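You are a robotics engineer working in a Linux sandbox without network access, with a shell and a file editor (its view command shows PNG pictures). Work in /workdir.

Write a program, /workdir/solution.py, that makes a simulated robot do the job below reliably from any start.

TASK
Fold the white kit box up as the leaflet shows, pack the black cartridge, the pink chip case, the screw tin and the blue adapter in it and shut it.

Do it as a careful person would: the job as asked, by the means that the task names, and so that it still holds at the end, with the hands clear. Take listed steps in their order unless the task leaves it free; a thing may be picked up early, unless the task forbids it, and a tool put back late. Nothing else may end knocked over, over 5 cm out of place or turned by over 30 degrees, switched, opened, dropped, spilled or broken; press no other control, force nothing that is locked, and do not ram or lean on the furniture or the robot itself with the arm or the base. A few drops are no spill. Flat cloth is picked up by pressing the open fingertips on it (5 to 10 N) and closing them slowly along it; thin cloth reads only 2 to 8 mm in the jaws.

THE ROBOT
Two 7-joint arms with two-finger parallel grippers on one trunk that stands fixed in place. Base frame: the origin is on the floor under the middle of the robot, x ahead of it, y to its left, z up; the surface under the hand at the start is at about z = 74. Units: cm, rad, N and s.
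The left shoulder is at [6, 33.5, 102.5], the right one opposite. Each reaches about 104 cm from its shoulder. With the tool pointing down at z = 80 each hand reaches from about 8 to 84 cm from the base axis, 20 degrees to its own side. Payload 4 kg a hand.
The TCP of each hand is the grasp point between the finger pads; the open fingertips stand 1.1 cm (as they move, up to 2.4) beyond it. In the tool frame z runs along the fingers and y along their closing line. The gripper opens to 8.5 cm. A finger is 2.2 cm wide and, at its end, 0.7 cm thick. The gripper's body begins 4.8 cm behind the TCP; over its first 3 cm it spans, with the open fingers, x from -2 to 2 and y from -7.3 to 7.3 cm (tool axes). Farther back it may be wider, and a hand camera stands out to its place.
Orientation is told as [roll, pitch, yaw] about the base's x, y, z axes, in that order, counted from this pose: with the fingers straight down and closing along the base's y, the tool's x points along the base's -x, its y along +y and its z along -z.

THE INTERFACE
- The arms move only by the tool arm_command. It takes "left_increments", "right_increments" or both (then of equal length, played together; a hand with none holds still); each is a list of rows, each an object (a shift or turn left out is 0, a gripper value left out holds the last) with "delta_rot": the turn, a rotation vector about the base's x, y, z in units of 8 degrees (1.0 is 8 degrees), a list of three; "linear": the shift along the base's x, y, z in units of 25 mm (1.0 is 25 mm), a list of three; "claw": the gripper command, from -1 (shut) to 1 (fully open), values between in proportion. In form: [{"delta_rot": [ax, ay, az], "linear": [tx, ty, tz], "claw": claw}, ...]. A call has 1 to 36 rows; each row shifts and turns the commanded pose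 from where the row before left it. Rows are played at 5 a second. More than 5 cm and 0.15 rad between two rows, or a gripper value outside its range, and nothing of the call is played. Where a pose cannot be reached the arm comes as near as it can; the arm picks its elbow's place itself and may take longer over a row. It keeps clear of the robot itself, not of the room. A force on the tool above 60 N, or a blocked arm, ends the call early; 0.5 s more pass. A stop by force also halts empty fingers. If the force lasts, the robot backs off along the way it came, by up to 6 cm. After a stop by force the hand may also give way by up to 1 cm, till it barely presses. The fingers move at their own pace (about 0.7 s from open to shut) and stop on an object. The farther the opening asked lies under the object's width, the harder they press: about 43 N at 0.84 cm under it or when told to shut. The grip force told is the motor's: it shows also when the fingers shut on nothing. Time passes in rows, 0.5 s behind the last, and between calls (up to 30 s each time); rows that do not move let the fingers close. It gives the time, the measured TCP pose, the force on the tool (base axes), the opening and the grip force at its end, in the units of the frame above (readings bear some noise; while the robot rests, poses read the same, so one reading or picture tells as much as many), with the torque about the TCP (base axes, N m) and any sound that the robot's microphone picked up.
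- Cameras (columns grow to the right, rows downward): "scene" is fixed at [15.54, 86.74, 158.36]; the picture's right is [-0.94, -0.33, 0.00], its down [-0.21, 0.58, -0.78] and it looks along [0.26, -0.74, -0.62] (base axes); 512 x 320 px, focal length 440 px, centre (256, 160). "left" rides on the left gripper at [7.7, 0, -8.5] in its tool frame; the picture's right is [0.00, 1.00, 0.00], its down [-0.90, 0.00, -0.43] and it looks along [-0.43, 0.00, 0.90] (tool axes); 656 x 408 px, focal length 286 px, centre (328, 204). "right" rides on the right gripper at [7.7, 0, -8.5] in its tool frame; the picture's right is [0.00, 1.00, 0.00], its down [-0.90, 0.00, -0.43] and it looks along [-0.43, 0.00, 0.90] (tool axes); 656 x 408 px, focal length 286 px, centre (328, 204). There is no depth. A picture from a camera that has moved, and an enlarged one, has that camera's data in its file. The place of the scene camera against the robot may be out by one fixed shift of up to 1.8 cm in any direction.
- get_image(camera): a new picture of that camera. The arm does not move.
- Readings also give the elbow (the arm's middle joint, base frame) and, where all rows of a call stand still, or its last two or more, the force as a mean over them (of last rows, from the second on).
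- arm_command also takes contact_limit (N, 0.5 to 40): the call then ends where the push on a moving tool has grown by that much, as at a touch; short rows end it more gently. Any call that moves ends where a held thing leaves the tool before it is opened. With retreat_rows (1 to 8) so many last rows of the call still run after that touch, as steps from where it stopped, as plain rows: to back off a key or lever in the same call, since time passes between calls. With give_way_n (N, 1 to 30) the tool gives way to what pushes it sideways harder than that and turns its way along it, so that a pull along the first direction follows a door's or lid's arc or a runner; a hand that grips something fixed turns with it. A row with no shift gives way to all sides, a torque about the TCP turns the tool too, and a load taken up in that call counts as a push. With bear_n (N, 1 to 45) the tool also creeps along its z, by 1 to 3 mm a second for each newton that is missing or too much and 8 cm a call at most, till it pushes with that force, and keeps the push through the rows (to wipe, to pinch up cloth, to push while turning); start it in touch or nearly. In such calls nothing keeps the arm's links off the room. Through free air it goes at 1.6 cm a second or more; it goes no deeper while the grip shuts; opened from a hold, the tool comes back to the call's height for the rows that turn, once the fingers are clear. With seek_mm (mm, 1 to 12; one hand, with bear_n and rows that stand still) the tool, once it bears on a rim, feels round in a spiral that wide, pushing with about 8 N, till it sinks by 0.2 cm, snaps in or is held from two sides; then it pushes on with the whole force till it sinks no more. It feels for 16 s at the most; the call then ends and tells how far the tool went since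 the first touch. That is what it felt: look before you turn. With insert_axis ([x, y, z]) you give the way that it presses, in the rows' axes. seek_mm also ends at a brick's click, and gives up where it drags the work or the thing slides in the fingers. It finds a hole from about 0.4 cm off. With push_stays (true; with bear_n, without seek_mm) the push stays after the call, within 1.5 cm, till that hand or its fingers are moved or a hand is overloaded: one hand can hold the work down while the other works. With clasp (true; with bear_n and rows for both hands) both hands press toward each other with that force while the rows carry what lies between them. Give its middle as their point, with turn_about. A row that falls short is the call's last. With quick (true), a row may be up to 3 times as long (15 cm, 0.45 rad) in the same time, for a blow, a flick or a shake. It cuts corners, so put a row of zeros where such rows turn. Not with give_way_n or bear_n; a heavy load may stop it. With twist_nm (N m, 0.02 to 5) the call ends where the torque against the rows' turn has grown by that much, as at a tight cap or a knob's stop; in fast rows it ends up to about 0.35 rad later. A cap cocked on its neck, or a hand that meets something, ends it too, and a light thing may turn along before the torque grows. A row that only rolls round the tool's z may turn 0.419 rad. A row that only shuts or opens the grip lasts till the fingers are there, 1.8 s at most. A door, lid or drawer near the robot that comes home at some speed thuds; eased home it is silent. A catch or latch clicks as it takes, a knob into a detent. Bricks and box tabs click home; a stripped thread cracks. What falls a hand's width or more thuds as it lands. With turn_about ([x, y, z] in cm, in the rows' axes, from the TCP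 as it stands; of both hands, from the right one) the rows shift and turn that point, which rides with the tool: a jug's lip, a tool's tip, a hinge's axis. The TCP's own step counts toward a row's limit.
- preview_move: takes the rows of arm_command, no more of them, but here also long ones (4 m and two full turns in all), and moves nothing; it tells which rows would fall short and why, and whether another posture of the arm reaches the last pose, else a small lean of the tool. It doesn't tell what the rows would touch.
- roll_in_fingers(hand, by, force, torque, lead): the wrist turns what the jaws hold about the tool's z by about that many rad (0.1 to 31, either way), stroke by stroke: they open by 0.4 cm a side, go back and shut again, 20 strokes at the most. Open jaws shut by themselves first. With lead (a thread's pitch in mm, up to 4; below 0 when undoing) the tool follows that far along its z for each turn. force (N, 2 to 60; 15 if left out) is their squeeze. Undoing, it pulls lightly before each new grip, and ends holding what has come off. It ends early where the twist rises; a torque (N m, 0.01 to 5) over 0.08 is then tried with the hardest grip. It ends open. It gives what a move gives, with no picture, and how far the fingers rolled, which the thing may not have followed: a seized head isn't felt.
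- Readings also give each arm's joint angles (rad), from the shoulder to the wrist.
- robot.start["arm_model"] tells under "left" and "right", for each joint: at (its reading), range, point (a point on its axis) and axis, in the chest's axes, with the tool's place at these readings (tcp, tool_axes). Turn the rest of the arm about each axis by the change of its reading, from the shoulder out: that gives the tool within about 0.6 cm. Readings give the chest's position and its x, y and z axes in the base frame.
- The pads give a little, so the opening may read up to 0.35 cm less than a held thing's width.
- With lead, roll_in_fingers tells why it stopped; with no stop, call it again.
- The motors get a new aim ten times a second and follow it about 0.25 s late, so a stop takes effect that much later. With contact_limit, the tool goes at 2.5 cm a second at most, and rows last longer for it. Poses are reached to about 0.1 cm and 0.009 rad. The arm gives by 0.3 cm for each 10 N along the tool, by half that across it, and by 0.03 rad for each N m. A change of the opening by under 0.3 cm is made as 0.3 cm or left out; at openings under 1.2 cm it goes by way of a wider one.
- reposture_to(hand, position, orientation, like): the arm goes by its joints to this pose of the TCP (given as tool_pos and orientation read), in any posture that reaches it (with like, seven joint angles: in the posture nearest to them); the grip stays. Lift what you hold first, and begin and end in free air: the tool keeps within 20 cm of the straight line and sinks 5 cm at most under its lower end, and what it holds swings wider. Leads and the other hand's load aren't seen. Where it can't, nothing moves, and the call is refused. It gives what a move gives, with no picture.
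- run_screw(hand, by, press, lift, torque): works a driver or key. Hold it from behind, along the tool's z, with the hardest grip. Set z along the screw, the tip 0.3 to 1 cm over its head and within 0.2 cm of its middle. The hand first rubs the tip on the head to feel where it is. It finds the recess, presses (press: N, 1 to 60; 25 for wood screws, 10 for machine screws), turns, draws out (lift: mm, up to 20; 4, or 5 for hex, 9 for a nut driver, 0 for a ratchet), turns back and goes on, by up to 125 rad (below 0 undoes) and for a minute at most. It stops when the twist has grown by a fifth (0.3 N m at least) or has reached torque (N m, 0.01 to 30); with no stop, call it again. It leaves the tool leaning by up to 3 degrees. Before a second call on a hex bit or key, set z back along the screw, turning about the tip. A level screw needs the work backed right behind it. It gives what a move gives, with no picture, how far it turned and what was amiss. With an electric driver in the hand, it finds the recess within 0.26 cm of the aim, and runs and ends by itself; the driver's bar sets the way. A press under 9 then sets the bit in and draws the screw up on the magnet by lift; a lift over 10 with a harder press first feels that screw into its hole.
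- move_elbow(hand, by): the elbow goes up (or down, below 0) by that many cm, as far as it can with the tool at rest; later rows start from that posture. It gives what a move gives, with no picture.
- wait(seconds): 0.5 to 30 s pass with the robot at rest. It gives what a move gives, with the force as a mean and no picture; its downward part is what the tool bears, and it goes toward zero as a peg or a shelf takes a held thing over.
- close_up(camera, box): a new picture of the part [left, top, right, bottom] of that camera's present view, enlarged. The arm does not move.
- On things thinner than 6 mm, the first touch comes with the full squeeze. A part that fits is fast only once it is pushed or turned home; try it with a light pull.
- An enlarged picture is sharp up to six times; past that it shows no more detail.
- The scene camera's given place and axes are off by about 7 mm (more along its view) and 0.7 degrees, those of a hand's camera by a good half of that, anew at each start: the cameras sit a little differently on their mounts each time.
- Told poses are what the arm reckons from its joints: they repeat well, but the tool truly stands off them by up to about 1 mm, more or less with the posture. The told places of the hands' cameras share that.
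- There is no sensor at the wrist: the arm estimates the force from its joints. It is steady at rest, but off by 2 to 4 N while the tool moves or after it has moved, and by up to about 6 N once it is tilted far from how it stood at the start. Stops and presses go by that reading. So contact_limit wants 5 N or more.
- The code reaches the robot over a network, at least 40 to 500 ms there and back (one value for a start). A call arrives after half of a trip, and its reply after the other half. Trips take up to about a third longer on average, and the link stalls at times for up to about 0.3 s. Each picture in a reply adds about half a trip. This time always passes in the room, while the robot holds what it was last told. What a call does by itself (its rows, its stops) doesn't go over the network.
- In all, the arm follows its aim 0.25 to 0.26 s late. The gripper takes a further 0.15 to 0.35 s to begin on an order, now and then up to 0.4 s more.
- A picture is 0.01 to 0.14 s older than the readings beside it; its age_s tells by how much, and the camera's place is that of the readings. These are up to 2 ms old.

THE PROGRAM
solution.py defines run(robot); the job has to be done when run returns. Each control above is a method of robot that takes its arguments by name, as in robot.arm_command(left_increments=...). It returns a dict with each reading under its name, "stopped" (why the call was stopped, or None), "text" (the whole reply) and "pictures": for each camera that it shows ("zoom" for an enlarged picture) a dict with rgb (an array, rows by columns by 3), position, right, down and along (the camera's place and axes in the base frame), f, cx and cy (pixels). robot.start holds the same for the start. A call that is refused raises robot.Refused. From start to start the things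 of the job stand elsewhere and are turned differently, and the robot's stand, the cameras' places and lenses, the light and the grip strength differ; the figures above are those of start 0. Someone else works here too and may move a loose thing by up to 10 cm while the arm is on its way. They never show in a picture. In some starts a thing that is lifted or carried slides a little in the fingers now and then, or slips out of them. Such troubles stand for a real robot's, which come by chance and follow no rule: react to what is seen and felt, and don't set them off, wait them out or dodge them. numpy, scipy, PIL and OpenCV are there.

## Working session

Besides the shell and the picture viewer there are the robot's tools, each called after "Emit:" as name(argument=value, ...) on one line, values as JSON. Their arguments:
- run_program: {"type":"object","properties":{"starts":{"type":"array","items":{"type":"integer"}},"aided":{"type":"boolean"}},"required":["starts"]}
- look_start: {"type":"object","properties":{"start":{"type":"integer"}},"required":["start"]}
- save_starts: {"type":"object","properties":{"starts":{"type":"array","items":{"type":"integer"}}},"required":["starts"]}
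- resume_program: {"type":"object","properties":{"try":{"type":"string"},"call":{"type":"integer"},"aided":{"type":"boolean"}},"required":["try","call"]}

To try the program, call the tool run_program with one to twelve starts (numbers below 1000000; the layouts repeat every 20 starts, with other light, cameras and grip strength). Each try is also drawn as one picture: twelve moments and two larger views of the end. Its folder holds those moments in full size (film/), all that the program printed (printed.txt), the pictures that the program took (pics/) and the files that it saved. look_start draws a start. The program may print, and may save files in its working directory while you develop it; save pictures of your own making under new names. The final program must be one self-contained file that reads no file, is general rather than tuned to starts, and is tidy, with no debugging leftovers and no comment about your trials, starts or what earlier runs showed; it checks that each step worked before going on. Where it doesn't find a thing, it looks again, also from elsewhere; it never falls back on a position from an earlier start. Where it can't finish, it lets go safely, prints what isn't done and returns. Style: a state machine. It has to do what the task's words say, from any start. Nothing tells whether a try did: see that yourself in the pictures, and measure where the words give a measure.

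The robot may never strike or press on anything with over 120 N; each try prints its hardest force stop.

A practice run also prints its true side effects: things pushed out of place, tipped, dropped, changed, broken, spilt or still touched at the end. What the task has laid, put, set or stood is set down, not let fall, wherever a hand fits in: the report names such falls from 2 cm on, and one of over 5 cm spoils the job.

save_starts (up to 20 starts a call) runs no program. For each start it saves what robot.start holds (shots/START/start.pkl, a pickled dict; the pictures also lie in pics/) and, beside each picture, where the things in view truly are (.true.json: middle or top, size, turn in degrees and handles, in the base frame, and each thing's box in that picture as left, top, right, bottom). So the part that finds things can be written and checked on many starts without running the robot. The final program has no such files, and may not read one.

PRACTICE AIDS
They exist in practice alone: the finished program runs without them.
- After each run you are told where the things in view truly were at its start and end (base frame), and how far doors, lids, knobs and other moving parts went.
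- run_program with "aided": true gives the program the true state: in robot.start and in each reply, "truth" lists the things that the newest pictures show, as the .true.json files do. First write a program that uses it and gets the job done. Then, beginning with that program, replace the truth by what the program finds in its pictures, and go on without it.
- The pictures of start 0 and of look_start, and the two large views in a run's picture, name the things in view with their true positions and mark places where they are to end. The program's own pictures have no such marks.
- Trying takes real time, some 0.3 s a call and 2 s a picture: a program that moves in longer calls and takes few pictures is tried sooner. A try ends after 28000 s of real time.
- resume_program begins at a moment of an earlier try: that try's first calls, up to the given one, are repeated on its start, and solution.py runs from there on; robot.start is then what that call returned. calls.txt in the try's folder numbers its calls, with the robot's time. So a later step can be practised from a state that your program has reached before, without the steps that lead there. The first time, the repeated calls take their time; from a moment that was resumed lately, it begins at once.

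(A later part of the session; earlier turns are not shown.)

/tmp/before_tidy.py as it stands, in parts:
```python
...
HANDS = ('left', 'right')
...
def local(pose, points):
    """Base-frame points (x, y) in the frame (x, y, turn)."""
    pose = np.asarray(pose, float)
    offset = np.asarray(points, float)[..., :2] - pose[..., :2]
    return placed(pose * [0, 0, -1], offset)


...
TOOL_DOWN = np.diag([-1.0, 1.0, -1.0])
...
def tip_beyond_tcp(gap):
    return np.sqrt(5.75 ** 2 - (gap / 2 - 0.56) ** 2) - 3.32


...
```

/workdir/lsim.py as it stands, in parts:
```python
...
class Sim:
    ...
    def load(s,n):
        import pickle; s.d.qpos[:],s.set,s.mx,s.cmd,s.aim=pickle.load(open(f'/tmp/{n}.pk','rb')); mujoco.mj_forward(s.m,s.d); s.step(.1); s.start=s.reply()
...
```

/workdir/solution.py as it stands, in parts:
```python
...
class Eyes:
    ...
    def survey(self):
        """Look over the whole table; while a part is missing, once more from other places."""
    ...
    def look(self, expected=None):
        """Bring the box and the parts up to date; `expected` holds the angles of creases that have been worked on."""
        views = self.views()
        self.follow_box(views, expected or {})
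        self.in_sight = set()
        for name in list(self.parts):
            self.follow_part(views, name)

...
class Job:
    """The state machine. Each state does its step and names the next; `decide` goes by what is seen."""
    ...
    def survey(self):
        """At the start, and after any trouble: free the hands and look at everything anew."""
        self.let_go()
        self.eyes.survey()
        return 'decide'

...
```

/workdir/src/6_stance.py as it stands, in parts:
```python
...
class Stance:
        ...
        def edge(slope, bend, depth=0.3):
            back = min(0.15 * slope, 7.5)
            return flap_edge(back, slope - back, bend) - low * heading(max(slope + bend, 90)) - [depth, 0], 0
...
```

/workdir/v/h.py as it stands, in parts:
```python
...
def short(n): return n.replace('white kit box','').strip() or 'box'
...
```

View /tmp/a.png

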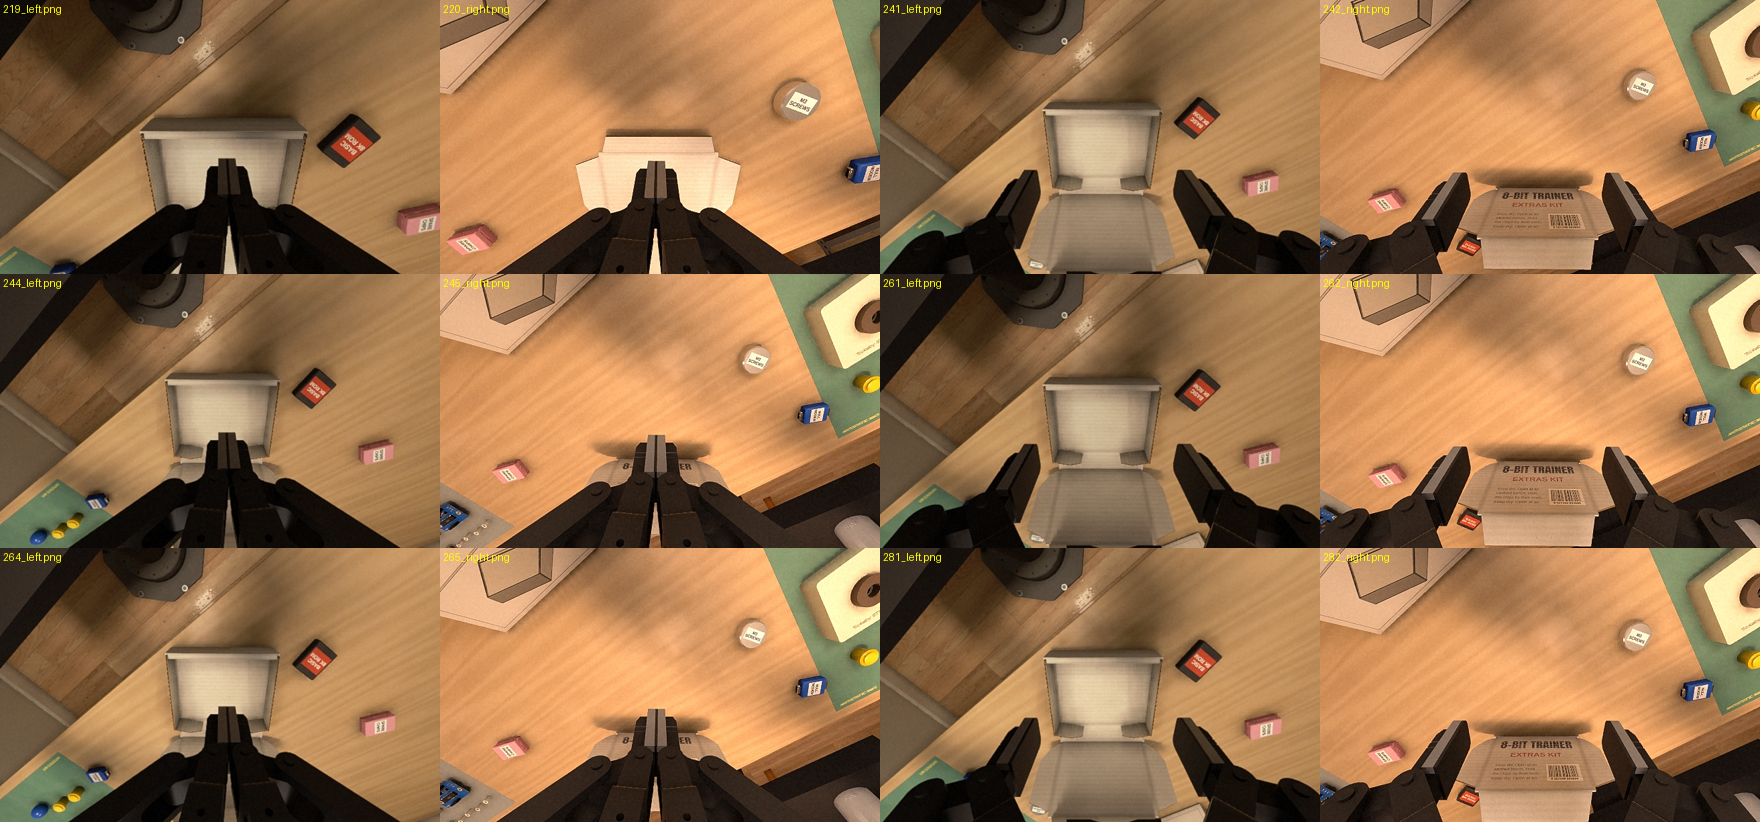

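```bash
cd /workdir; V=0 ./build dev
```

```text
(no output)
```

Emit:
resume_program(try="084_start108", call=182, aided=true)

```text
start 108: the program ran to its end; ended at 843 s after 172 calls; force stops 0; side effects: none; picture: runs/085_start108/film.png
truly, at the start (base frame, cm): white kit box middle [53.6, -8.6, 74.1], turned -110.0 degrees; black cartridge middle [52.4, 17.5, 74.9], turned -164.0 degrees; white kit box inside top [53.8, -8.6, 74.3], turned -110.0 degrees; pink chip case middle [72.5, 21.5, 75.0], turned -19.0 degrees; screw tin middle [62.7, -30.9, 75.0], turned -146.0 degrees; blue adapter middle [46.8, -35.5, 74.8], turned 154.0 degrees; fire button middle [47.5, -44.5, 75.4], turned -90.0 degrees; joystick cover middle [59.5, -48.0, 76.3], turned -88.0 degrees; fire button middle [47.5, -50.9, 75.4], turned -90.0 degrees; white kit box right back ear middle [58.8, -22.0, 74.1], turned to 0.0 degrees (shut 90.0, open 0.0); white kit box right side middle [49.9, -18.7, 74.1], turned to 0.0 degrees (shut 90.0, open 0.0); joystick ball middle [45.5, -57.5, 75.6], turned -90.0 degrees; white kit box left front ear middle [48.2, 5.0, 74.1], turned to -0.0 degrees (shut 90.0, open 0.0); white kit box right lid wing middle [68.0, -24.4, 74.1], turned to 0.0 degrees (shut 90.0, open 0.0); white kit box right front ear middle [40.7, -15.3, 74.1], turned to -0.0 degrees (shut 90.0, open 0.0); white kit box inner wall middle [40.0, -3.5, 74.1], turned to 0.0 degrees (shut 90.0, open 0.0)
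truly, at the end (base frame, cm): white kit box middle [46.3, 2.0, 74.2], turned -127.0 degrees; black cartridge middle [52.4, 17.5, 74.9], turned -164.0 degrees; white kit box inside top [46.4, 1.9, 74.3], turned -127.0 degrees; pink chip case middle [72.5, 21.5, 75.0], turned -19.0 degrees; screw tin middle [62.7, -30.9, 75.0], turned -146.0 degrees; blue adapter middle [46.8, -35.5, 74.8], turned 154.0 degrees; joystick cover middle [59.5, -48.0, 76.3], turned -88.0 degrees; fire button middle [47.5, -44.5, 75.4], turned -90.0 degrees; nylon spacer middle [66.1, 41.7, 74.7], turned -90.0 degrees; white kit box right lid wing middle [55.3, -17.3, 74.2], turned to 0.2 degrees (shut 90.0, open 0.0); nylon spacer middle [65.7, 46.0, 74.7], turned -90.0 degrees; fire button middle [47.5, -50.9, 75.4], turned -90.0 degrees; white kit box lid flap middle [67.8, -14.4, 74.9], turned to 24.7 degrees (shut 90.0, open 0.0); nylon spacer middle [66.1, 50.3, 74.7], turned -90.0 degrees; white kit box left side middle [51.6, 8.9, 76.3], turned to 89.0 degrees (shut 90.0, open 0.0); blue rig board middle [73.3, 47.0, 75.1], turned -92.0 degrees
truly, parts that move: white kit box right back ear turns from 90 (shut) to 0 (open) degrees: 0 at the start, -27.9 to 143.3 on the way, 79.2 at the end; white kit box right side turns from 90 (shut) to 0 (open) degrees: 0 at the start, 0 to 146.5 on the way, 89.4 at the end; white kit box left front ear turns from 90 (shut) to 0 (open) degrees: -0 at the start, -20.6 to 148.3 on the way, 89.5 at the end; white kit box right lid wing turns from 90 (shut) to 0 (open) degrees: 0 at the start, 0 to 0.2 on the way, 0.2 at the end; white kit box right front ear turns from 90 (shut) to 0 (open) degrees: -0 at the start, -27.9 to 144.7 on the way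, 89.5 at the end; white kit box inner wall turns from 90 (shut) to 0 (open) degrees: 0 at the start, -0.2 to 107.5 on the way, 91.7 at the end; white kit box front wall turns from 90 (shut) to 0 (open) degrees: -0 at the start, -0.1 to 90.7 on the way, 89.3 at the end; white kit box wall top turns from 90 (shut) to 0 (open) degrees: -0 at the start, -0 to 98.5 on the way, 87.4 at the end
fold a side: the box is not seen where it should be
fold a side: the box is not seen where it should be
fold a side: the box is not seen where it should be
fold a side: the box is not seen where it should be
fold a side: the box is not seen where it should be
fold a side: the box is not seen where it should be
fold a side: the box is not seen where it should be
Not done: gave up at 'fold a side'. The next step would be to fold a side; not packed: black cartridge, pink chip case, screw tin, blue adapter; the lid is not shut.
calls 172 clock 842.7
```

Emit:
run_program(starts=[108], aided=true)

```text
start 108: the program ran to its end; ended at 1030 s after 475 calls; force stops 0; side effects: none; picture: runs/086_start108/film.png
truly, at the start (base frame, cm): white kit box middle [53.6, -8.6, 74.1], turned -110.0 degrees; black cartridge middle [52.4, 17.5, 74.9], turned -164.0 degrees; white kit box inside top [53.8, -8.6, 74.3], turned -110.0 degrees; pink chip case middle [72.5, 21.5, 75.0], turned -19.0 degrees; screw tin middle [62.7, -30.9, 75.0], turned -146.0 degrees; blue adapter middle [46.8, -35.5, 74.8], turned 154.0 degrees; fire button middle [47.5, -44.5, 75.4], turned -90.0 degrees; joystick cover middle [59.5, -48.0, 76.3], turned -88.0 degrees; fire button middle [47.5, -50.9, 75.4], turned -90.0 degrees; white kit box right back ear middle [58.8,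 -22.0, 74.1], turned to 0.0 degrees (shut 90.0, open 0.0); white kit box right side middle [49.9, -18.7, 74.1], turned to 0.0 degrees (shut 90.0, open 0.0); joystick ball middle [45.5, -57.5, 75.6], turned -90.0 degrees; white kit box left front ear middle [48.2, 5.0, 74.1], turned to -0.0 degrees (shut 90.0, open 0.0); white kit box right lid wing middle [68.0, -24.4, 74.1], turned to 0.0 degrees (shut 90.0, open 0.0); white kit box right front ear middle [40.7, -15.3, 74.1], turned to -0.0 degrees (shut 90.0, open 0.0); white kit box inner wall middle [40.0, -3.5, 74.1], turned to 0.0 degrees (shut 90.0, open 0.0)
truly, at the end (base frame, cm): white kit box inside top [47.4, 2.6, 74.3], turned -132.0 degrees; white kit box wall top middle [42.0, 7.5, 78.5], turned to 83.4 degrees (shut 90.0, open 0.0); white kit box lid flap middle [42.5, 7.0, 76.5], turned to 89.0 degrees (shut 90.0, open 0.0); white kit box inner wall middle [42.3, 7.2, 76.4], turned to 95.6 degrees (shut 90.0, open 0.0); white kit box front wall middle [41.8, 7.7, 76.3], turned to 89.3 degrees (shut 90.0, open 0.0); white kit box lid middle [47.6, 2.4, 78.3], turned to 91.2 degrees (shut 90.0, open 0.0); white kit box back wall middle [52.7, -2.3, 76.3], turned to 90.0 degrees (shut 90.0, open 0.0); white kit box right lid wing middle [42.0, -3.4, 76.7], turned to 94.3 degrees (shut 90.0, open 0.0); white kit box left lid wing middle [52.9, 8.5, 76.7], turned to 93.0 degrees (shut 90.0, open 0.0); white kit box right side middle [41.4, -3.7, 76.3], turned to 89.1 degrees (shut 90.0, open 0.0); white kit box left side middle [53.1, 9.1, 76.3], turned to 89.1 degrees (shut 90.0, open 0.0); leaflet middle [96.3, -20.5, 87.3], turned -93.0 degrees; fire button middle [47.5, -44.5, 75.4], turned -90.0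 degrees; joystick cover middle [59.5, -48.0, 76.3], turned -88.0 degrees
truly, parts that move: white kit box right back ear turns from 90 (shut) to 0 (open) degrees: 0 at the start, -27.9 to 141.3 on the way, 89.5 at the end; white kit box right side turns from 90 (shut) to 0 (open) degrees: 0 at the start, 0 to 146.6 on the way, 89.1 at the end; white kit box left front ear turns from 90 (shut) to 0 (open) degrees: -0 at the start, -19.4 to 149 on the way, 89.5 at the end; white kit box right lid wing turns from 90 (shut) to 0 (open) degrees: 0 at the start, -0.3 to 163.8 on the way, 94.3 at the end; white kit box right front ear turns from 90 (shut) to 0 (open) degrees: -0 at the start, -27.9 to 144.5 on the way, 89.5 at the end; white kit box inner wall turns from 90 (shut) to 0 (open) degrees: 0 at the start, -0.5 to 107.7 on the way, 95.6 at the end; white kit box front wall turns from 90 (shut) to 0 (open) degrees: -0 at the start, -0.1 to 90.7 on the way, 89.3 at the end; white kit box wall top turns from 90 (shut) to 0 (open) degrees: -0 at the start, -0 to 98.4 on the way, 83.4 at the end
The box is folded, packed and shut.
calls 475 clock 1029.5
```

```bash
cd /workdir; grep -n "^==" runs/086_start108/log.txt | cut -c1-80 | head -40; awk '/== raise the lid/{p=1} /== fold a wing/{p=0} p' runs/086_start108/log.txt | cut -c1-220 | head -100
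```

```text
1:== survey None #0 t=0
9:== fold a side left #14 t=28
28:== fold a side right #35 t=79
46:== slide the box [ 54.   -8.6 -13.5] #55 t=121
55:== fold ears right #65 t=145
71:== fold ears left #83 t=184
87:== roll the front wall None #101 t=224
134:== slide the box [ 47.    1.9 -43.3] #151 t=327
144:== lift the lid's edge None #162 t=360
160:== raise the lid None #180 t=391
181:== slide the box [ 46.6   2.3 -22.7] #202 t=457
192:== fold a wing left #214 t=496
221:== fold a wing right #245 t=570
250:== fold a wing right #276 t=646
270:== fold a wing right #298 t=693
290:== slide the box [ 47.4   2.2 -42.4] #320 t=739
300:== move a part aside black cartridge #331 t=762
314:== pack a part black cartridge #348 t=793
333:== pack a part pink chip case #372 t=829
355:== pack a part screw tin #399 t=880
375:== pack a part blue adapter #424 t=931
394:== shut the lid None #448 t=972
417:== draw back None #475 t=1030
== raise the lid None #180 t=391
#181 L[-8.1 0.0 12.01|2 0 -1|j7 148] R[30.9 -0.0 12.08|-0 0 -0|j7 -65] 
   ~look #183 0.5s q0.82 box(46.6 2.3 -43.9) sight bl,sc,bl,
#184 L[-7.9 0.1 9.62|2 2 -1] R[30.9 0.0 5.03|1 -0 3] 
#185 L[-7.9 0.1 5.62|2 2 -0] R[31.0 0.1 1.00|-1 0 1] 
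#186 L[-7.4 0.0 4.29|-3 2 18] 
#187 R[28.8 -0.0 1.22|5 1 -0]  fp=63
#188 R[13.2 0.0 16.18|1 1 0|j7 -83]  L=76 fp=39
#189 R[12.6 0.0 16.18|1 1 1|j7 -84]  L=79
#190 R[26.8 0.0 9.18|-1 -1 -0]  L=36 fp=35
#191 R[24.3 0.1 5.35|-0 0 2] 
#192 R[15.4 0.1 11.78|2 0 -1|j7 -64]  L=72
#193 R[13.6 0.0 2.59|3 -1 -0]  B=5 L=78
#194 R[13.2 0.0 0.54|16 0 2]  L=85
#195 R[12.6 0.0 1.84|19 -2 3]  B=24 L=80
#196 R[8.4 0.1 4.47|5 -3 17]  bl=89 br=89 B=88 L=71 fp=44
#197 R[17.9 0.1 11.68|-1 -1 1|j7 -68]  SL=89 L=46 fp=35
#198 L[-12.7 0.0 8.01|3 2 -0]  B=42
#199 L[-12.7 0.0 12.11|2 0 -0|j7 142] R[18.0 0.0 11.95|-1 0 -1|j7 -68] 
#200 L[-8.0 -0.1 22.17|1 1 -0|w8.51 0N|j7 151] R[31.0 0.1 22.01|-1 1 1|w8.51 0N|j7 -64]  SR=89
   ~look #202 8.5s q0.83 box(46.6 2.3 -43.7) B=39/42 L=49/46 sight bl,sc,bl,
== slide the box [ 46.6   2.3 -22.7] #202 t=457
#203 L[-19.0 12.4 22.14|2 1 -0|w3.84 0N|j7 -50] R[26.0 -19.3 21.94|-0 0 -2|w8.51 0N|j7 -60] 
#204 L[-7.1 0.0 22.07|2 1 0|w3.84 0N|j7 -92] R[26.0 -19.4 21.94|1 0 0|w8.51 0N|j7 -60] 
   ~look #206 0.6s q0.82 box(46.7 2.2 -43.8) sight sc,bl,
#207 L[-7.3 0.1 4.13|1 0 -0|w3.84 0N]  bl=85 br=85
#208 L[-7.4 0.0 2.60|2 1 0|w3.84 0N] 
#209 L[-7.3 0.0 2.63|1 0 1|w0.97 22N] 
#210 L[-6.8 -2.5 2.64|-0 1 0|w0.97 22N]  box(46.6 2.2 0.2 y-23)
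#211 L[-7.1 0.1 2.61|0 1 0|w3.75 0N] 
#212 L[-7.1 0.0 21.93|1 -1 -1|w3.75 0N|j7 -114] 
   ~look #214 0.6s q0.83 box(46.7 2.3 -22.8) sight sc,bl,
```

```bash
cd /workdir; cat v/res.py; cat v/h.py; cat /tmp/sub.py; grep -n "def \|^class " src/4_eyes.py
```

```text
"""res.py RUN CALL [more.py]: build a dev solution that resumes after CALL with the Eyes' state of the next look"""
import sys,pickle,subprocess,os,numpy as np
run,call=sys.argv[1],int(sys.argv[2])
L=pickle.load(open(f'/workdir/runs/{run}/log.pkl','rb'))
e=[e for e in L if e['what'].startswith('eyes.') and e['call']>=call][0]
f=lambda d:{k:np.round(v,4).tolist() for k,v in d.items()}
src=f'''
_init = Job.__init__
def _resumed(self, robot):
    _init(self, robot)
    self.box.pose = np.array({np.round(e['pose'],3).tolist()}); self.box.angle = {f(e['angle'])}
    self.parts.update({{k: np.array(v) for k, v in {f(e['parts'])}.items()}})
    for h, m in {f(e['mounts'])}.items(): self.eyes.mounts[h][:] = m
    self.eyes.wood.update({f(e['wood'])})
    t = self.eyes.table; t.front = {[x for x in L if x['what']=='eyes.look'][0]['pose'][0]-19:.1f}; t.taken = lambda p: np.zeros(p.shape[:-1], bool)
    first = [globals().get('FIRST', 'decide')]
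    self.states['survey'] = lambda: first.pop() if first and first[0] != 'survey' else self.survey()
Job.__init__ = _resumed
'''
if len(sys.argv)>3: src+=open(sys.argv[3]).read()
open('/tmp/extra.py','w').write(src); subprocess.run(['/workdir/build','dev','/tmp/extra.py'],env=dict(os.environ,V='0'))
"""harness: replay logged looks/surveys with the current src"""
import sys,glob,pickle,time,numpy as np
from PIL import Image
exec(''.join(open(f).read() for f in sorted(glob.glob('/workdir/src/[1-7]_*.py'))))
AB = {'left side':'SL','right side':'SR','left front ear':'fl','right front ear':'fr','left back ear':'bl','right back ear':'br','front wall':'F','wall top':'T','inner wall':'I','back wall':'B','lid':'L','left lid wing':'wl','right lid wing':'wr','lid flap':'fp'}
def short(n): return n.replace('white kit box','').strip() or 'box'
def entries(run):
    """each look/survey: entry, list of (hand, picture, reading, file), truth"""
    d=f'/workdir/runs/{run}'; L=pickle.load(open(d+'/log.pkl','rb')); fs=sorted(glob.glob(d+'/pics/*.png'))
    n=sum(len(e.get('pictures',{})) for e in L if e['what']!='start'); fs=fs[len(fs)-n:]
    T={}; out=[]; k=0; reading=None; cur=None; state=None
    for e in L:
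        T.update({short(t['name']):t for t in e.get('truth') or []})
        if e['what'].startswith('eyes.'):
            cur=dict(e,shots=[],want=2 if e['what']=='eyes.look' else 8,state=state); out.append(cur); continue
        if 'left_tool_pos' in e: reading=e
        state=e['state']
        if e['what']=='start': continue
        for c in sorted(e['pictures']):
            assert fs[k].endswith(c+'.png'),(fs[k],c)
            if cur and len(cur['shots'])<cur['want']:
                cur['shots'].append((c,e['pictures'][c],reading,fs[k])); cur['truth']=dict(T); cur['state']=state
            k+=1
    return [e for e in out if len(e['shots'])==e['want']]
def eyes_of(e):
    arms=Arms.__new__(Arms); box=Box(None if e['pose'] is None else e['pose'].copy(),e['angle']); eyes=Eyes(None,arms,box)
    eyes.parts.update({n:p.copy() for n,p in e['parts'].items()}); eyes.wood.update(e['wood'])
    for h in HANDS: eyes.mounts[h][:]=e['mounts'][h]
    V=[]
    for c,p,r,f in e['shots']:
        arms.reading=r; v=View(c,dict(p,rgb=np.array(Image.open(f).convert('RGB'))),eyes.mounts[c],eyes.wood[c]); v.file=f
        v.clear=v.clear_of(hand_solids(arms,c,True)+hand_solids(arms,OTHER[c],False)); V.append(v)
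    return eyes,V
def true_angles(e): return {k:e['truth'][k]['now'] for k in AB if k in e['truth']}
def true_pose(e): t=e['truth']['inside'] if 'inside' in e['truth'] else e['truth']['box']; return np.r_[t['centre'][:2],t['yaw']+90]
def diff(e,angle,lim=6):
    t=true_angles(e); return ' '.join(f'{AB[k]}{angle[k]:.0f}/{t[k]:.0f}' for k in t if abs(angle[k]-t[k])>lim)
def draw(ms,cols=2,scale=1):
    ims=[]
    for m in ms:
        P,D=m.marks()
        for v in m.views:
            im=np.array(Image.open(v.file).convert('RGB')); s=m.visible(v,P); ev=v.evidence(P[s],D[s],1.5)
            for q,w in zip(v.project(P[s]),ev): cv2.circle(im,tuple(np.round(q*8).astype(int)),10,(0,255,0) if w>.3 else (255,0,255),-1,cv2.LINE_AA,3)
            ims.append(cv2.resize(im,None,fx=scale,fy=scale,interpolation=cv2.INTER_AREA))
    while len(ims)%cols: ims.append(ims[0]*0)
    Image.fromarray(np.vstack([np.hstack(ims[i:i+cols]) for i in range(0,len(ims),cols)])).save('/workdir/v/a.png')
def sub(f,a,b):
    f='/workdir/src/'+f; s=open(f).read(); assert s.count(a)==1,(f,a,s.count(a)); open(f,'w').write(s.replace(a,b))
14:def ramp(value, zero, one):
18:def blurred(image, sigma):
22:def unit(vector):
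26:def turned_left(vector):
30:def doubled(direction):
36:def sample(image, pixels):
44:def colour_slopes(shades):
49:def edge_energy(shades):
55:def edge_field(energy, sigma, faint=0.018):
61:def thin_edges(energy):
69:def within(outline, points):
77:def edge_marks(outline, spacing):
87:def make_box_marks():
103:def box_marks(pose, angle):
110:def box_solids(box):
117:def hidden_by_box(box, eye, points):
129:def part_marks(name, pose, floor=0.0):
138:def hand_solids(arms, hand, own):
151:class View:
154:    def __init__(self, hand, picture, mount, wood):
172:    def balance(self, wood):
183:    def in_camera(self, points):
187:    def project(self, points):
191:    def clear_of(self, solids):
199:    def shows(self, points):
202:    def overlooks(self, place):
206:    def normals(self, points, directions):
209:    def evidence(self, points, directions, sigma):
217:    def shares(self, points, directions):
226:    def nearest_edges(self, points, directions, reach):
240:class Map:
243:    def __init__(self, views, middle, half_size, cell, height, solids=()):
261:    def mean(self, layer, offsets, factors=1.0):
266:        def total(image, weights):
272:    def mean_edge(self, offsets, directions):
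276:    def best(self, score, turns):
286:    def find_blank(self):
291:        def score(pose):
297:    def find_part(self, name):
306:        def score(pose):
311:    def find_tin(self):
320:class Match:
323:    def __init__(self, views, box):
326:    def marks(self):
329:    def visible(self, view, points, chosen=True):
334:    def tally(self, sigma=1.5):
345:    def quality(self, sigma=1.5):
349:    def fit(self, adopt, values, spread, reaches=(3, 2, 1.5, 1.2), trust=0.05):
358:            def misses(trial):
374:class BoxMatch(Match):
380:    def __init__(self, views, pose, angle):
383:    def visible(self, view, points):
387:    def score(self, sigma=1.5):
391:    def search_pose(self, shift=1.5, turn=6.0, count=11, sigma=3):
405:    def search_chain(self, chain):
415:    def search_creases(self, names):
426:    def refine(self, creases=()):
427:        def adopt(values):
433:    def calibrate(self, mounts):
435:        def adopt(values):
442:class PartMatch(Match):
443:    def __init__(self, views, box, name, pose, floor):
447:    def marks(self):
450:    def refine(self):
451:        def adopt(values):
456:class Table:
459:    def __init__(self):
463:    def note(self, views, box, parts):
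476:    def taken(self, points):
481:class Eyes:
489:    def __init__(self, robot, arms, box):
496:    def views(self, hands=HANDS):
504:    def survey(self):
517:    def take_stock(self, views):
527:    def learn_wood(self, views):
540:    def find_blank(self, views):
547:    def find_box(self, views):
556:    def follow_box(self, views, expected, widely=False):
577:    def adopt(self, match):
583:    def move_box(self, pose):
590:    def find_part(self, views, name, region, least, floor=0.0):
602:    def follow_part(self, views, name, everywhere=False):
622:    def look(self, expected=None):
630:    def hold_picture(self, hand, name):
636:    def has_slid(self, hand, name, before):
```

```bash
cd /workdir; cat > /tmp/more.py <<'E'
_init2 = Job.__init__
def _again(self, robot):
    _init2(self, robot)
    self.box.pose = np.array([47.35, 1.05, -38.0])
    self.box.angle.update(ANG)
    def first():
        self.eyes.look(); return 'decide'
    once = [first]
    self.states['survey'] = lambda: once.pop()() if once else self.survey()
Job.__init__ = _again
ANG = {}
STOP = lambda job, name: name in ('fold a wing', 'slide the box') or job.tried['raise the lid'] > 2
E
python3 v/res.py 086_start108 180 /tmp/more.py; tail -32 solution.py | cut -c1-200
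```

```text
            finally:
                if name != 'decide' and VERBOSE: print(f"#{DEV['n']} {name}:{changes('state')}" if False else f"#{DEV['n']} {name}:{changes('st')}")
        return g
    job.states = {n: wrapped(n, f) for n, f in job.states.items()}
    try: job.run()
    except SystemExit: pass
    finally:
        pickle.dump(LOG, open('log.pkl', 'wb')); print('calls', DEV['n'], 'clock', job.arms.reading['clock'])

_init = Job.__init__
def _resumed(self, robot):
    _init(self, robot)
    self.box.pose = np.array([46.584, 2.246, -43.704]); self.box.angle = {'floor': 0.0, 'front wall': 89, 'wall top': 88, 'inner wall': 91, 'back wall': 0.0, 'lid': 0.0, 'lid flap': 31.998, 'left side
    self.parts.update({k: np.array(v) for k, v in {'black cartridge': [52.3001, 17.5895, 102.9821], 'pink chip case': [72.3789, 21.6815, 70.8186], 'screw tin': [63.0256, -30.7439, -0.0037], 'blue adap
    for h, m in {'left': [-0.1743, -0.0136, -0.1467, 0.1486, -0.135, -0.3186], 'right': [0.1941, -0.1577, -0.2446, 0.1554, 0.3061, -0.1914]}.items(): self.eyes.mounts[h][:] = m
    self.eyes.wood.update({'left': [0.2653999924659729, -0.38940000534057617], 'right': [0.3483999967575073, -0.4334999918937683]})
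    t = self.eyes.table; t.front = 34.9; t.taken = lambda p: np.zeros(p.shape[:-1], bool)
    first = [globals().get('FIRST', 'decide')]
    self.states['survey'] = lambda: first.pop() if first and first[0] != 'survey' else self.survey()
Job.__init__ = _resumed
_init2 = Job.__init__
def _again(self, robot):
    _init2(self, robot)
    self.box.pose = np.array([47.35, 1.05, -38.0])
    self.box.angle.update(ANG)
    def first():
        self.eyes.look(); return 'decide'
    once = [first]
    self.states['survey'] = lambda: once.pop()() if once else self.survey()
Job.__init__ = _again
ANG = {}
STOP = lambda job, name: name in ('fold a wing', 'slide the box') or job.tried['raise the lid'] > 2
```

Emit:
resume_program(try="084_start108", call=182, aided=true)

```text
start 108: the program ran to its end; ended at 517 s after 42 calls; force stops 0; side effects: none; picture: runs/087_start108/film.png
truly, at the start (base frame, cm): white kit box middle [53.6, -8.6, 74.1], turned -110.0 degrees; black cartridge middle [52.4, 17.5, 74.9], turned -164.0 degrees; white kit box inside top [53.8, -8.6, 74.3], turned -110.0 degrees; pink chip case middle [72.5, 21.5, 75.0], turned -19.0 degrees; screw tin middle [62.7, -30.9, 75.0], turned -146.0 degrees; blue adapter middle [46.8, -35.5, 74.8], turned 154.0 degrees; fire button middle [47.5, -44.5, 75.4], turned -90.0 degrees; joystick cover middle [59.5, -48.0, 76.3], turned -88.0 degrees; fire button middle [47.5, -50.9, 75.4], turned -90.0 degrees; white kit box right back ear middle [58.8, -22.0, 74.1], turned to 0.0 degrees (shut 90.0, open 0.0); white kit box right side middle [49.9, -18.7, 74.1], turned to 0.0 degrees (shut 90.0, open 0.0); joystick ball middle [45.5, -57.5, 75.6], turned -90.0 degrees; white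 kit box left front ear middle [48.2, 5.0, 74.1], turned to -0.0 degrees (shut 90.0, open 0.0); white kit box right lid wing middle [68.0, -24.4, 74.1], turned to 0.0 degrees (shut 90.0, open 0.0); white kit box right front ear middle [40.7, -15.3, 74.1], turned to -0.0 degrees (shut 90.0, open 0.0); white kit box inner wall middle [40.0, -3.5, 74.1], turned to 0.0 degrees (shut 90.0, open 0.0)
truly, at the end (base frame, cm): white kit box middle [46.5, 1.5, 74.1], turned -128.0 degrees; black cartridge middle [52.4, 17.5, 74.9], turned -164.0 degrees; white kit box inside top [46.7, 1.4, 74.3], turned -128.0 degrees; pink chip case middle [72.5, 21.5, 75.0], turned -19.0 degrees; screw tin middle [62.7, -30.9, 75.0], turned -146.0 degrees; blue adapter middle [46.8, -35.5, 74.8], turned 154.0 degrees; white kit box lid flap middle [48.5, 0.0, 90.5], turned to 33.7 degrees (shut 90.0, open 0.0); white kit box wall top middle [41.0, 5.9, 78.5], turned to 85.8 degrees (shut 90.0, open 0.0); white kit box lid middle [52.1, -2.9, 83.5], turned to 68.8 degrees (shut 90.0, open 0.0); white kit box inner wall middle [41.3, 5.6, 76.4], turned to 93.2 degrees (shut 90.0, open 0.0); white kit box front wall middle [40.7, 6.1, 76.3], turned to 89.3 degrees (shut 90.0, open 0.0); white kit box left lid wing middle [58.1, 4.9, 83.8], turned to -0.4 degrees (shut 90.0, open 0.0); white kit box right lid wing middle [46.0, -10.6, 83.8], turned to -0.4 degrees (shut 90.0, open 0.0); white kit box left side middle [51.9, 8.3, 76.3], turned to 89.0 degrees (shut 90.0, open 0.0); white kit box right side middle [41.2, -5.4, 76.3], turned to 89.0 degrees (shut 90.0, open 0.0); white kit box left back ear middle [56.1, 1.9, 76.3], turned to 85.7 degrees (shut 90.0, open 0.0)
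truly, parts that move: white kit box right back ear turns from 90 (shut) to 0 (open) degrees: 0 at the start, 0 to 89.5 on the way, 85.7 at the end; white kit box right side turns from 90 (shut) to 0 (open) degrees: 0 at the start, 0 to 89.4 on the way, 89 at the end; white kit box left front ear turns from 90 (shut) to 0 (open) degrees: -0 at the start, -0 to -0 on the way, -0 at the end; white kit box right lid wing turns from 90 (shut) to 0 (open) degrees: 0 at the start, -0.4 to 0.2 on the way, -0.4 at the end; white kit box right front ear turns from 90 (shut) to 0 (open) degrees: -0 at the start, -0 to -0 on the way, -0 at the end; white kit box inner wall turns from 90 (shut) to 0 (open) degrees: 0 at the start, 0 to 93.3 on the way, 93.2 at the end; white kit box lid flap turns from 90 (shut) to 0 (open) degrees: 24.7 at the start, 24.7 to 54 on the way, 33.7 at the end; white kit box lid turns from 90 (shut) to 0 (open) degrees: -0 at the start, -0 to 121.8 on the way, 68.8 at the end
calls 42 clock 516.4
```

```bash
cd /workdir; cut -c1-200 runs/087_start108/log.txt
```

```text
== survey None #0 t=396
#1 get_image  SL=89 SR=89 bl=80 br=79 fp=25 box(46.3 2.0 0.2 y-37) black(52.4 17.5 0.9 y-74) pink(72.5 21.5 1.0 y71) screw(62.7 -30.9 1.0 y-56) blue(46.8 -35.5 0.8 y-116)
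   ~look #2 0.5s q0.73 box(46.4 2.2 -37.7) SL=90/89 SR=90/89 fl=90 fr=90 bl=81/80 br=79/79 F=89 T=88 I=91 fp=32/25 screw(63.0 -30.8 -0) sight sc,
== raise the lid None #2 t=396
#3 L[-7.9 -0.0 11.97|2 1 -1|j7 142] R[31.1 0.0 12.02|0 0 0|j7 -59]  T=87 I=92
#4 get_image  F=89
   ~look #5 0.5s q0.72 box(46.4 2.2 -37.6) black(52.1 17.7 107) sight bl,sc,
#6 L[-7.8 0.0 9.52|4 2 -0] R[31.0 -0.0 5.01|-0 -0 -0] 
#7 L[-7.8 -0.0 5.52|3 2 0] R[30.9 -0.0 1.06|0 -0 1] 
#8 L[-7.3 -0.0 4.30|-5 2 21] 
#9 R[29.2 -0.1 1.63|7 0 4]  fp=54
#10 R[13.3 -0.0 16.14|1 -1 1|j7 -78]  B=7 L=78 fp=40
#11 R[12.7 0.0 16.13|1 1 2|j7 -78]  L=81
#12 R[26.9 -0.0 9.09|-1 1 2]  B=-0 L=38 fp=34
#13 R[24.4 -0.0 5.27|-0 -0 0] 
#14 R[15.4 0.0 11.73|0 -1 -1|j7 -61]  B=8 L=72
#15 R[13.6 0.0 2.50|4 -1 2]  B=4 L=79
#16 R[13.3 0.0 0.50|15 1 2]  L=87
#17 R[12.6 -0.0 1.88|19 1 4]  B=23 L=85
#18 R[9.1 0.2 3.99|12 0 8]  B=28 L=122
#19 R[17.9 0.0 11.55|-0 -1 -1|j7 -62]  B=9 L=69
#20 L[-12.6 -0.1 7.91|1 0 -2] 
#21 L[-12.6 -0.0 12.05|2 1 -0|j7 133] R[18.0 0.1 11.91|-1 -1 -2|j7 -63] 
#22 L[-8.0 0.0 22.01|2 1 -2|w8.51 0N|j7 145] R[30.8 -0.2 21.87|0 -0 1|w8.51 0N|j7 -57] 
   ~look #24 9.5s q0.79 box(46.3 2.0 -37.7) B=7/9 L=72/69 fp=39/33 blue(47.0 -35.5 61) sight bl,sc,bl,
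== raise the lid None #24 t=462
#25 L[-7.9 -0.0 22.03|2 0 -0|j7 145] R[30.9 -0.1 21.84|-1 0 -0|j7 -56] 
   ~look #27 0.6s q0.79 box(46.3 2.0 -37.6) sight bl,sc,bl,
#28 L[-7.8 -0.0 9.54|3 1 0] R[31.0 0.0 4.88|1 -0 -1] 
#29 L[-7.8 0.0 5.58|2 1 -0] R[31.0 0.0 0.99|-1 2 -1] 
#30 L[-7.3 -0.0 4.30|-3 2 20]  box(46.5 1.6 0.1 y-38)
#31 R[24.4 -0.0 5.23|0 -1 1] 
#32 R[15.4 0.1 11.71|-1 -2 1|j7 -60]  B=10
#33 R[13.5 0.0 2.36|1 -0 0]  L=73
#34 R[12.8 0.1 0.39|8 -0 4]  B=20
#35 R[12.4 -0.1 1.44|16 -1 -1]  B=24 box(46.4 1.6 0.5 y-38 t3)
#36 R[8.9 -0.0 3.20|9 2 -1]  bl=90 br=90 T=86 I=93 B=90 L=64 box(46.5 1.5 1.0 y-38 t7)
#37 R[18.0 0.1 11.48|-1 -0 -2|j7 -63]  B=50 L=69 box(46.6 1.5 0.1 y-38)
#38 L[-12.6 -0.1 7.99|1 0 -0]  bl=86 br=86
#39 L[-12.7 0.0 12.04|3 1 -1|j7 140] R[18.0 0.1 11.83|-0 -0 -2|j7 -63] 
#40 L[-8.0 -0.0 22.09|2 0 -0|w8.51 0N|j7 149] R[30.9 -0.1 21.83|-1 0 -1|w8.51 0N|j7 -57] 
   ~look #42 8.4s q0.80 box(46.6 1.7 -37.7) B=45/48 fp=34/34 sight bl,sc,bl,
== slide the box [ 46.6   1.7 -23.7] #42 t=516
```

```bash
cd /workdir; cat > v/rl.py <<'E'
import sys,glob,pickle,numpy as np
exec(open('/workdir/v/h.py').read())
for pat in sys.argv[1:]:
  for d in sorted(glob.glob('/workdir/runs/'+pat)):
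    try: L=pickle.load(open(d+'/log.pkl','rb'))
    except Exception: continue
    T={}; rows=[]
    for e in L:
        T.update({short(t['name']):t for t in e.get('truth') or []})
        if e.get('state')=='raise the lid' and e['what']=='arm_command' and 'box' in T or 'inside' in T and e.get('state')=='raise the lid' and e['what']=='arm_command':
            t=T['inside']; P=np.r_[t['centre'][:2],t['yaw']+90]
            best=None
            for h in HANDS:
                ax=Rotation.from_euler('xyz',e[h+'_orientation']).as_matrix()@TOOL_DOWN
                p=np.array(e[h+'_tool_pos'])+ax[:,2]*tip_beyond_tcp(e[h+'_grip_width']); edge=p-ax[:,0]*1.1
                q=local(P,edge)+[0.14,0]
                if q[0]>3: best=(h[0],q[0],edge[2]-74,np.degrees(np.arcsin(-ax[2,0])),local(P*[0,0,1],e[h+'_force'])[0],e[h+'_force'][2])
            if best and best[2]<5.2 and best[1]<13.5: rows.append(f"{best[0]}({best[1]:.1f} {best[2]:.2f} {best[4]:.0f}N) B{T['back wall']['now']:.0f} L{T['lid']['now']:.0f}"+(f" t{T['box'].get('tilt')}" if T['box'].get('tilt') else ''))
    print(d.split('/')[-1],' | '.join(rows))
E
python3 v/rl.py '078_*' '079_*' '081_*' '086_*' '087_*'; ls lsim.py; for d in runs/083_* runs/084_*; do echo -n "$(basename $d):$(wc -l < $d/calls.txt) "; done
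```

```text
lsim.py
083_start90:415 083_start91:409 083_start92:410 083_start93:416 083_start94:444 083_start95:441 083_start96:380 083_start97:369 083_start98:440 083_start99:391 084_start100:387 084_start101:402 084_start102:369 084_start103:392 084_start104:369 084_start105:408 084_start106:457 084_start107:417 084_start108:258 084_start109:409 Traceback (most recent call last):
  File "/workdir/v/rl.py", line 11, in <module>
    t=T['inside']; P=np.r_[t['centre'][:2],t['yaw']+90]
                           ~^^^^^^^^^^
KeyError: 'centre'
```

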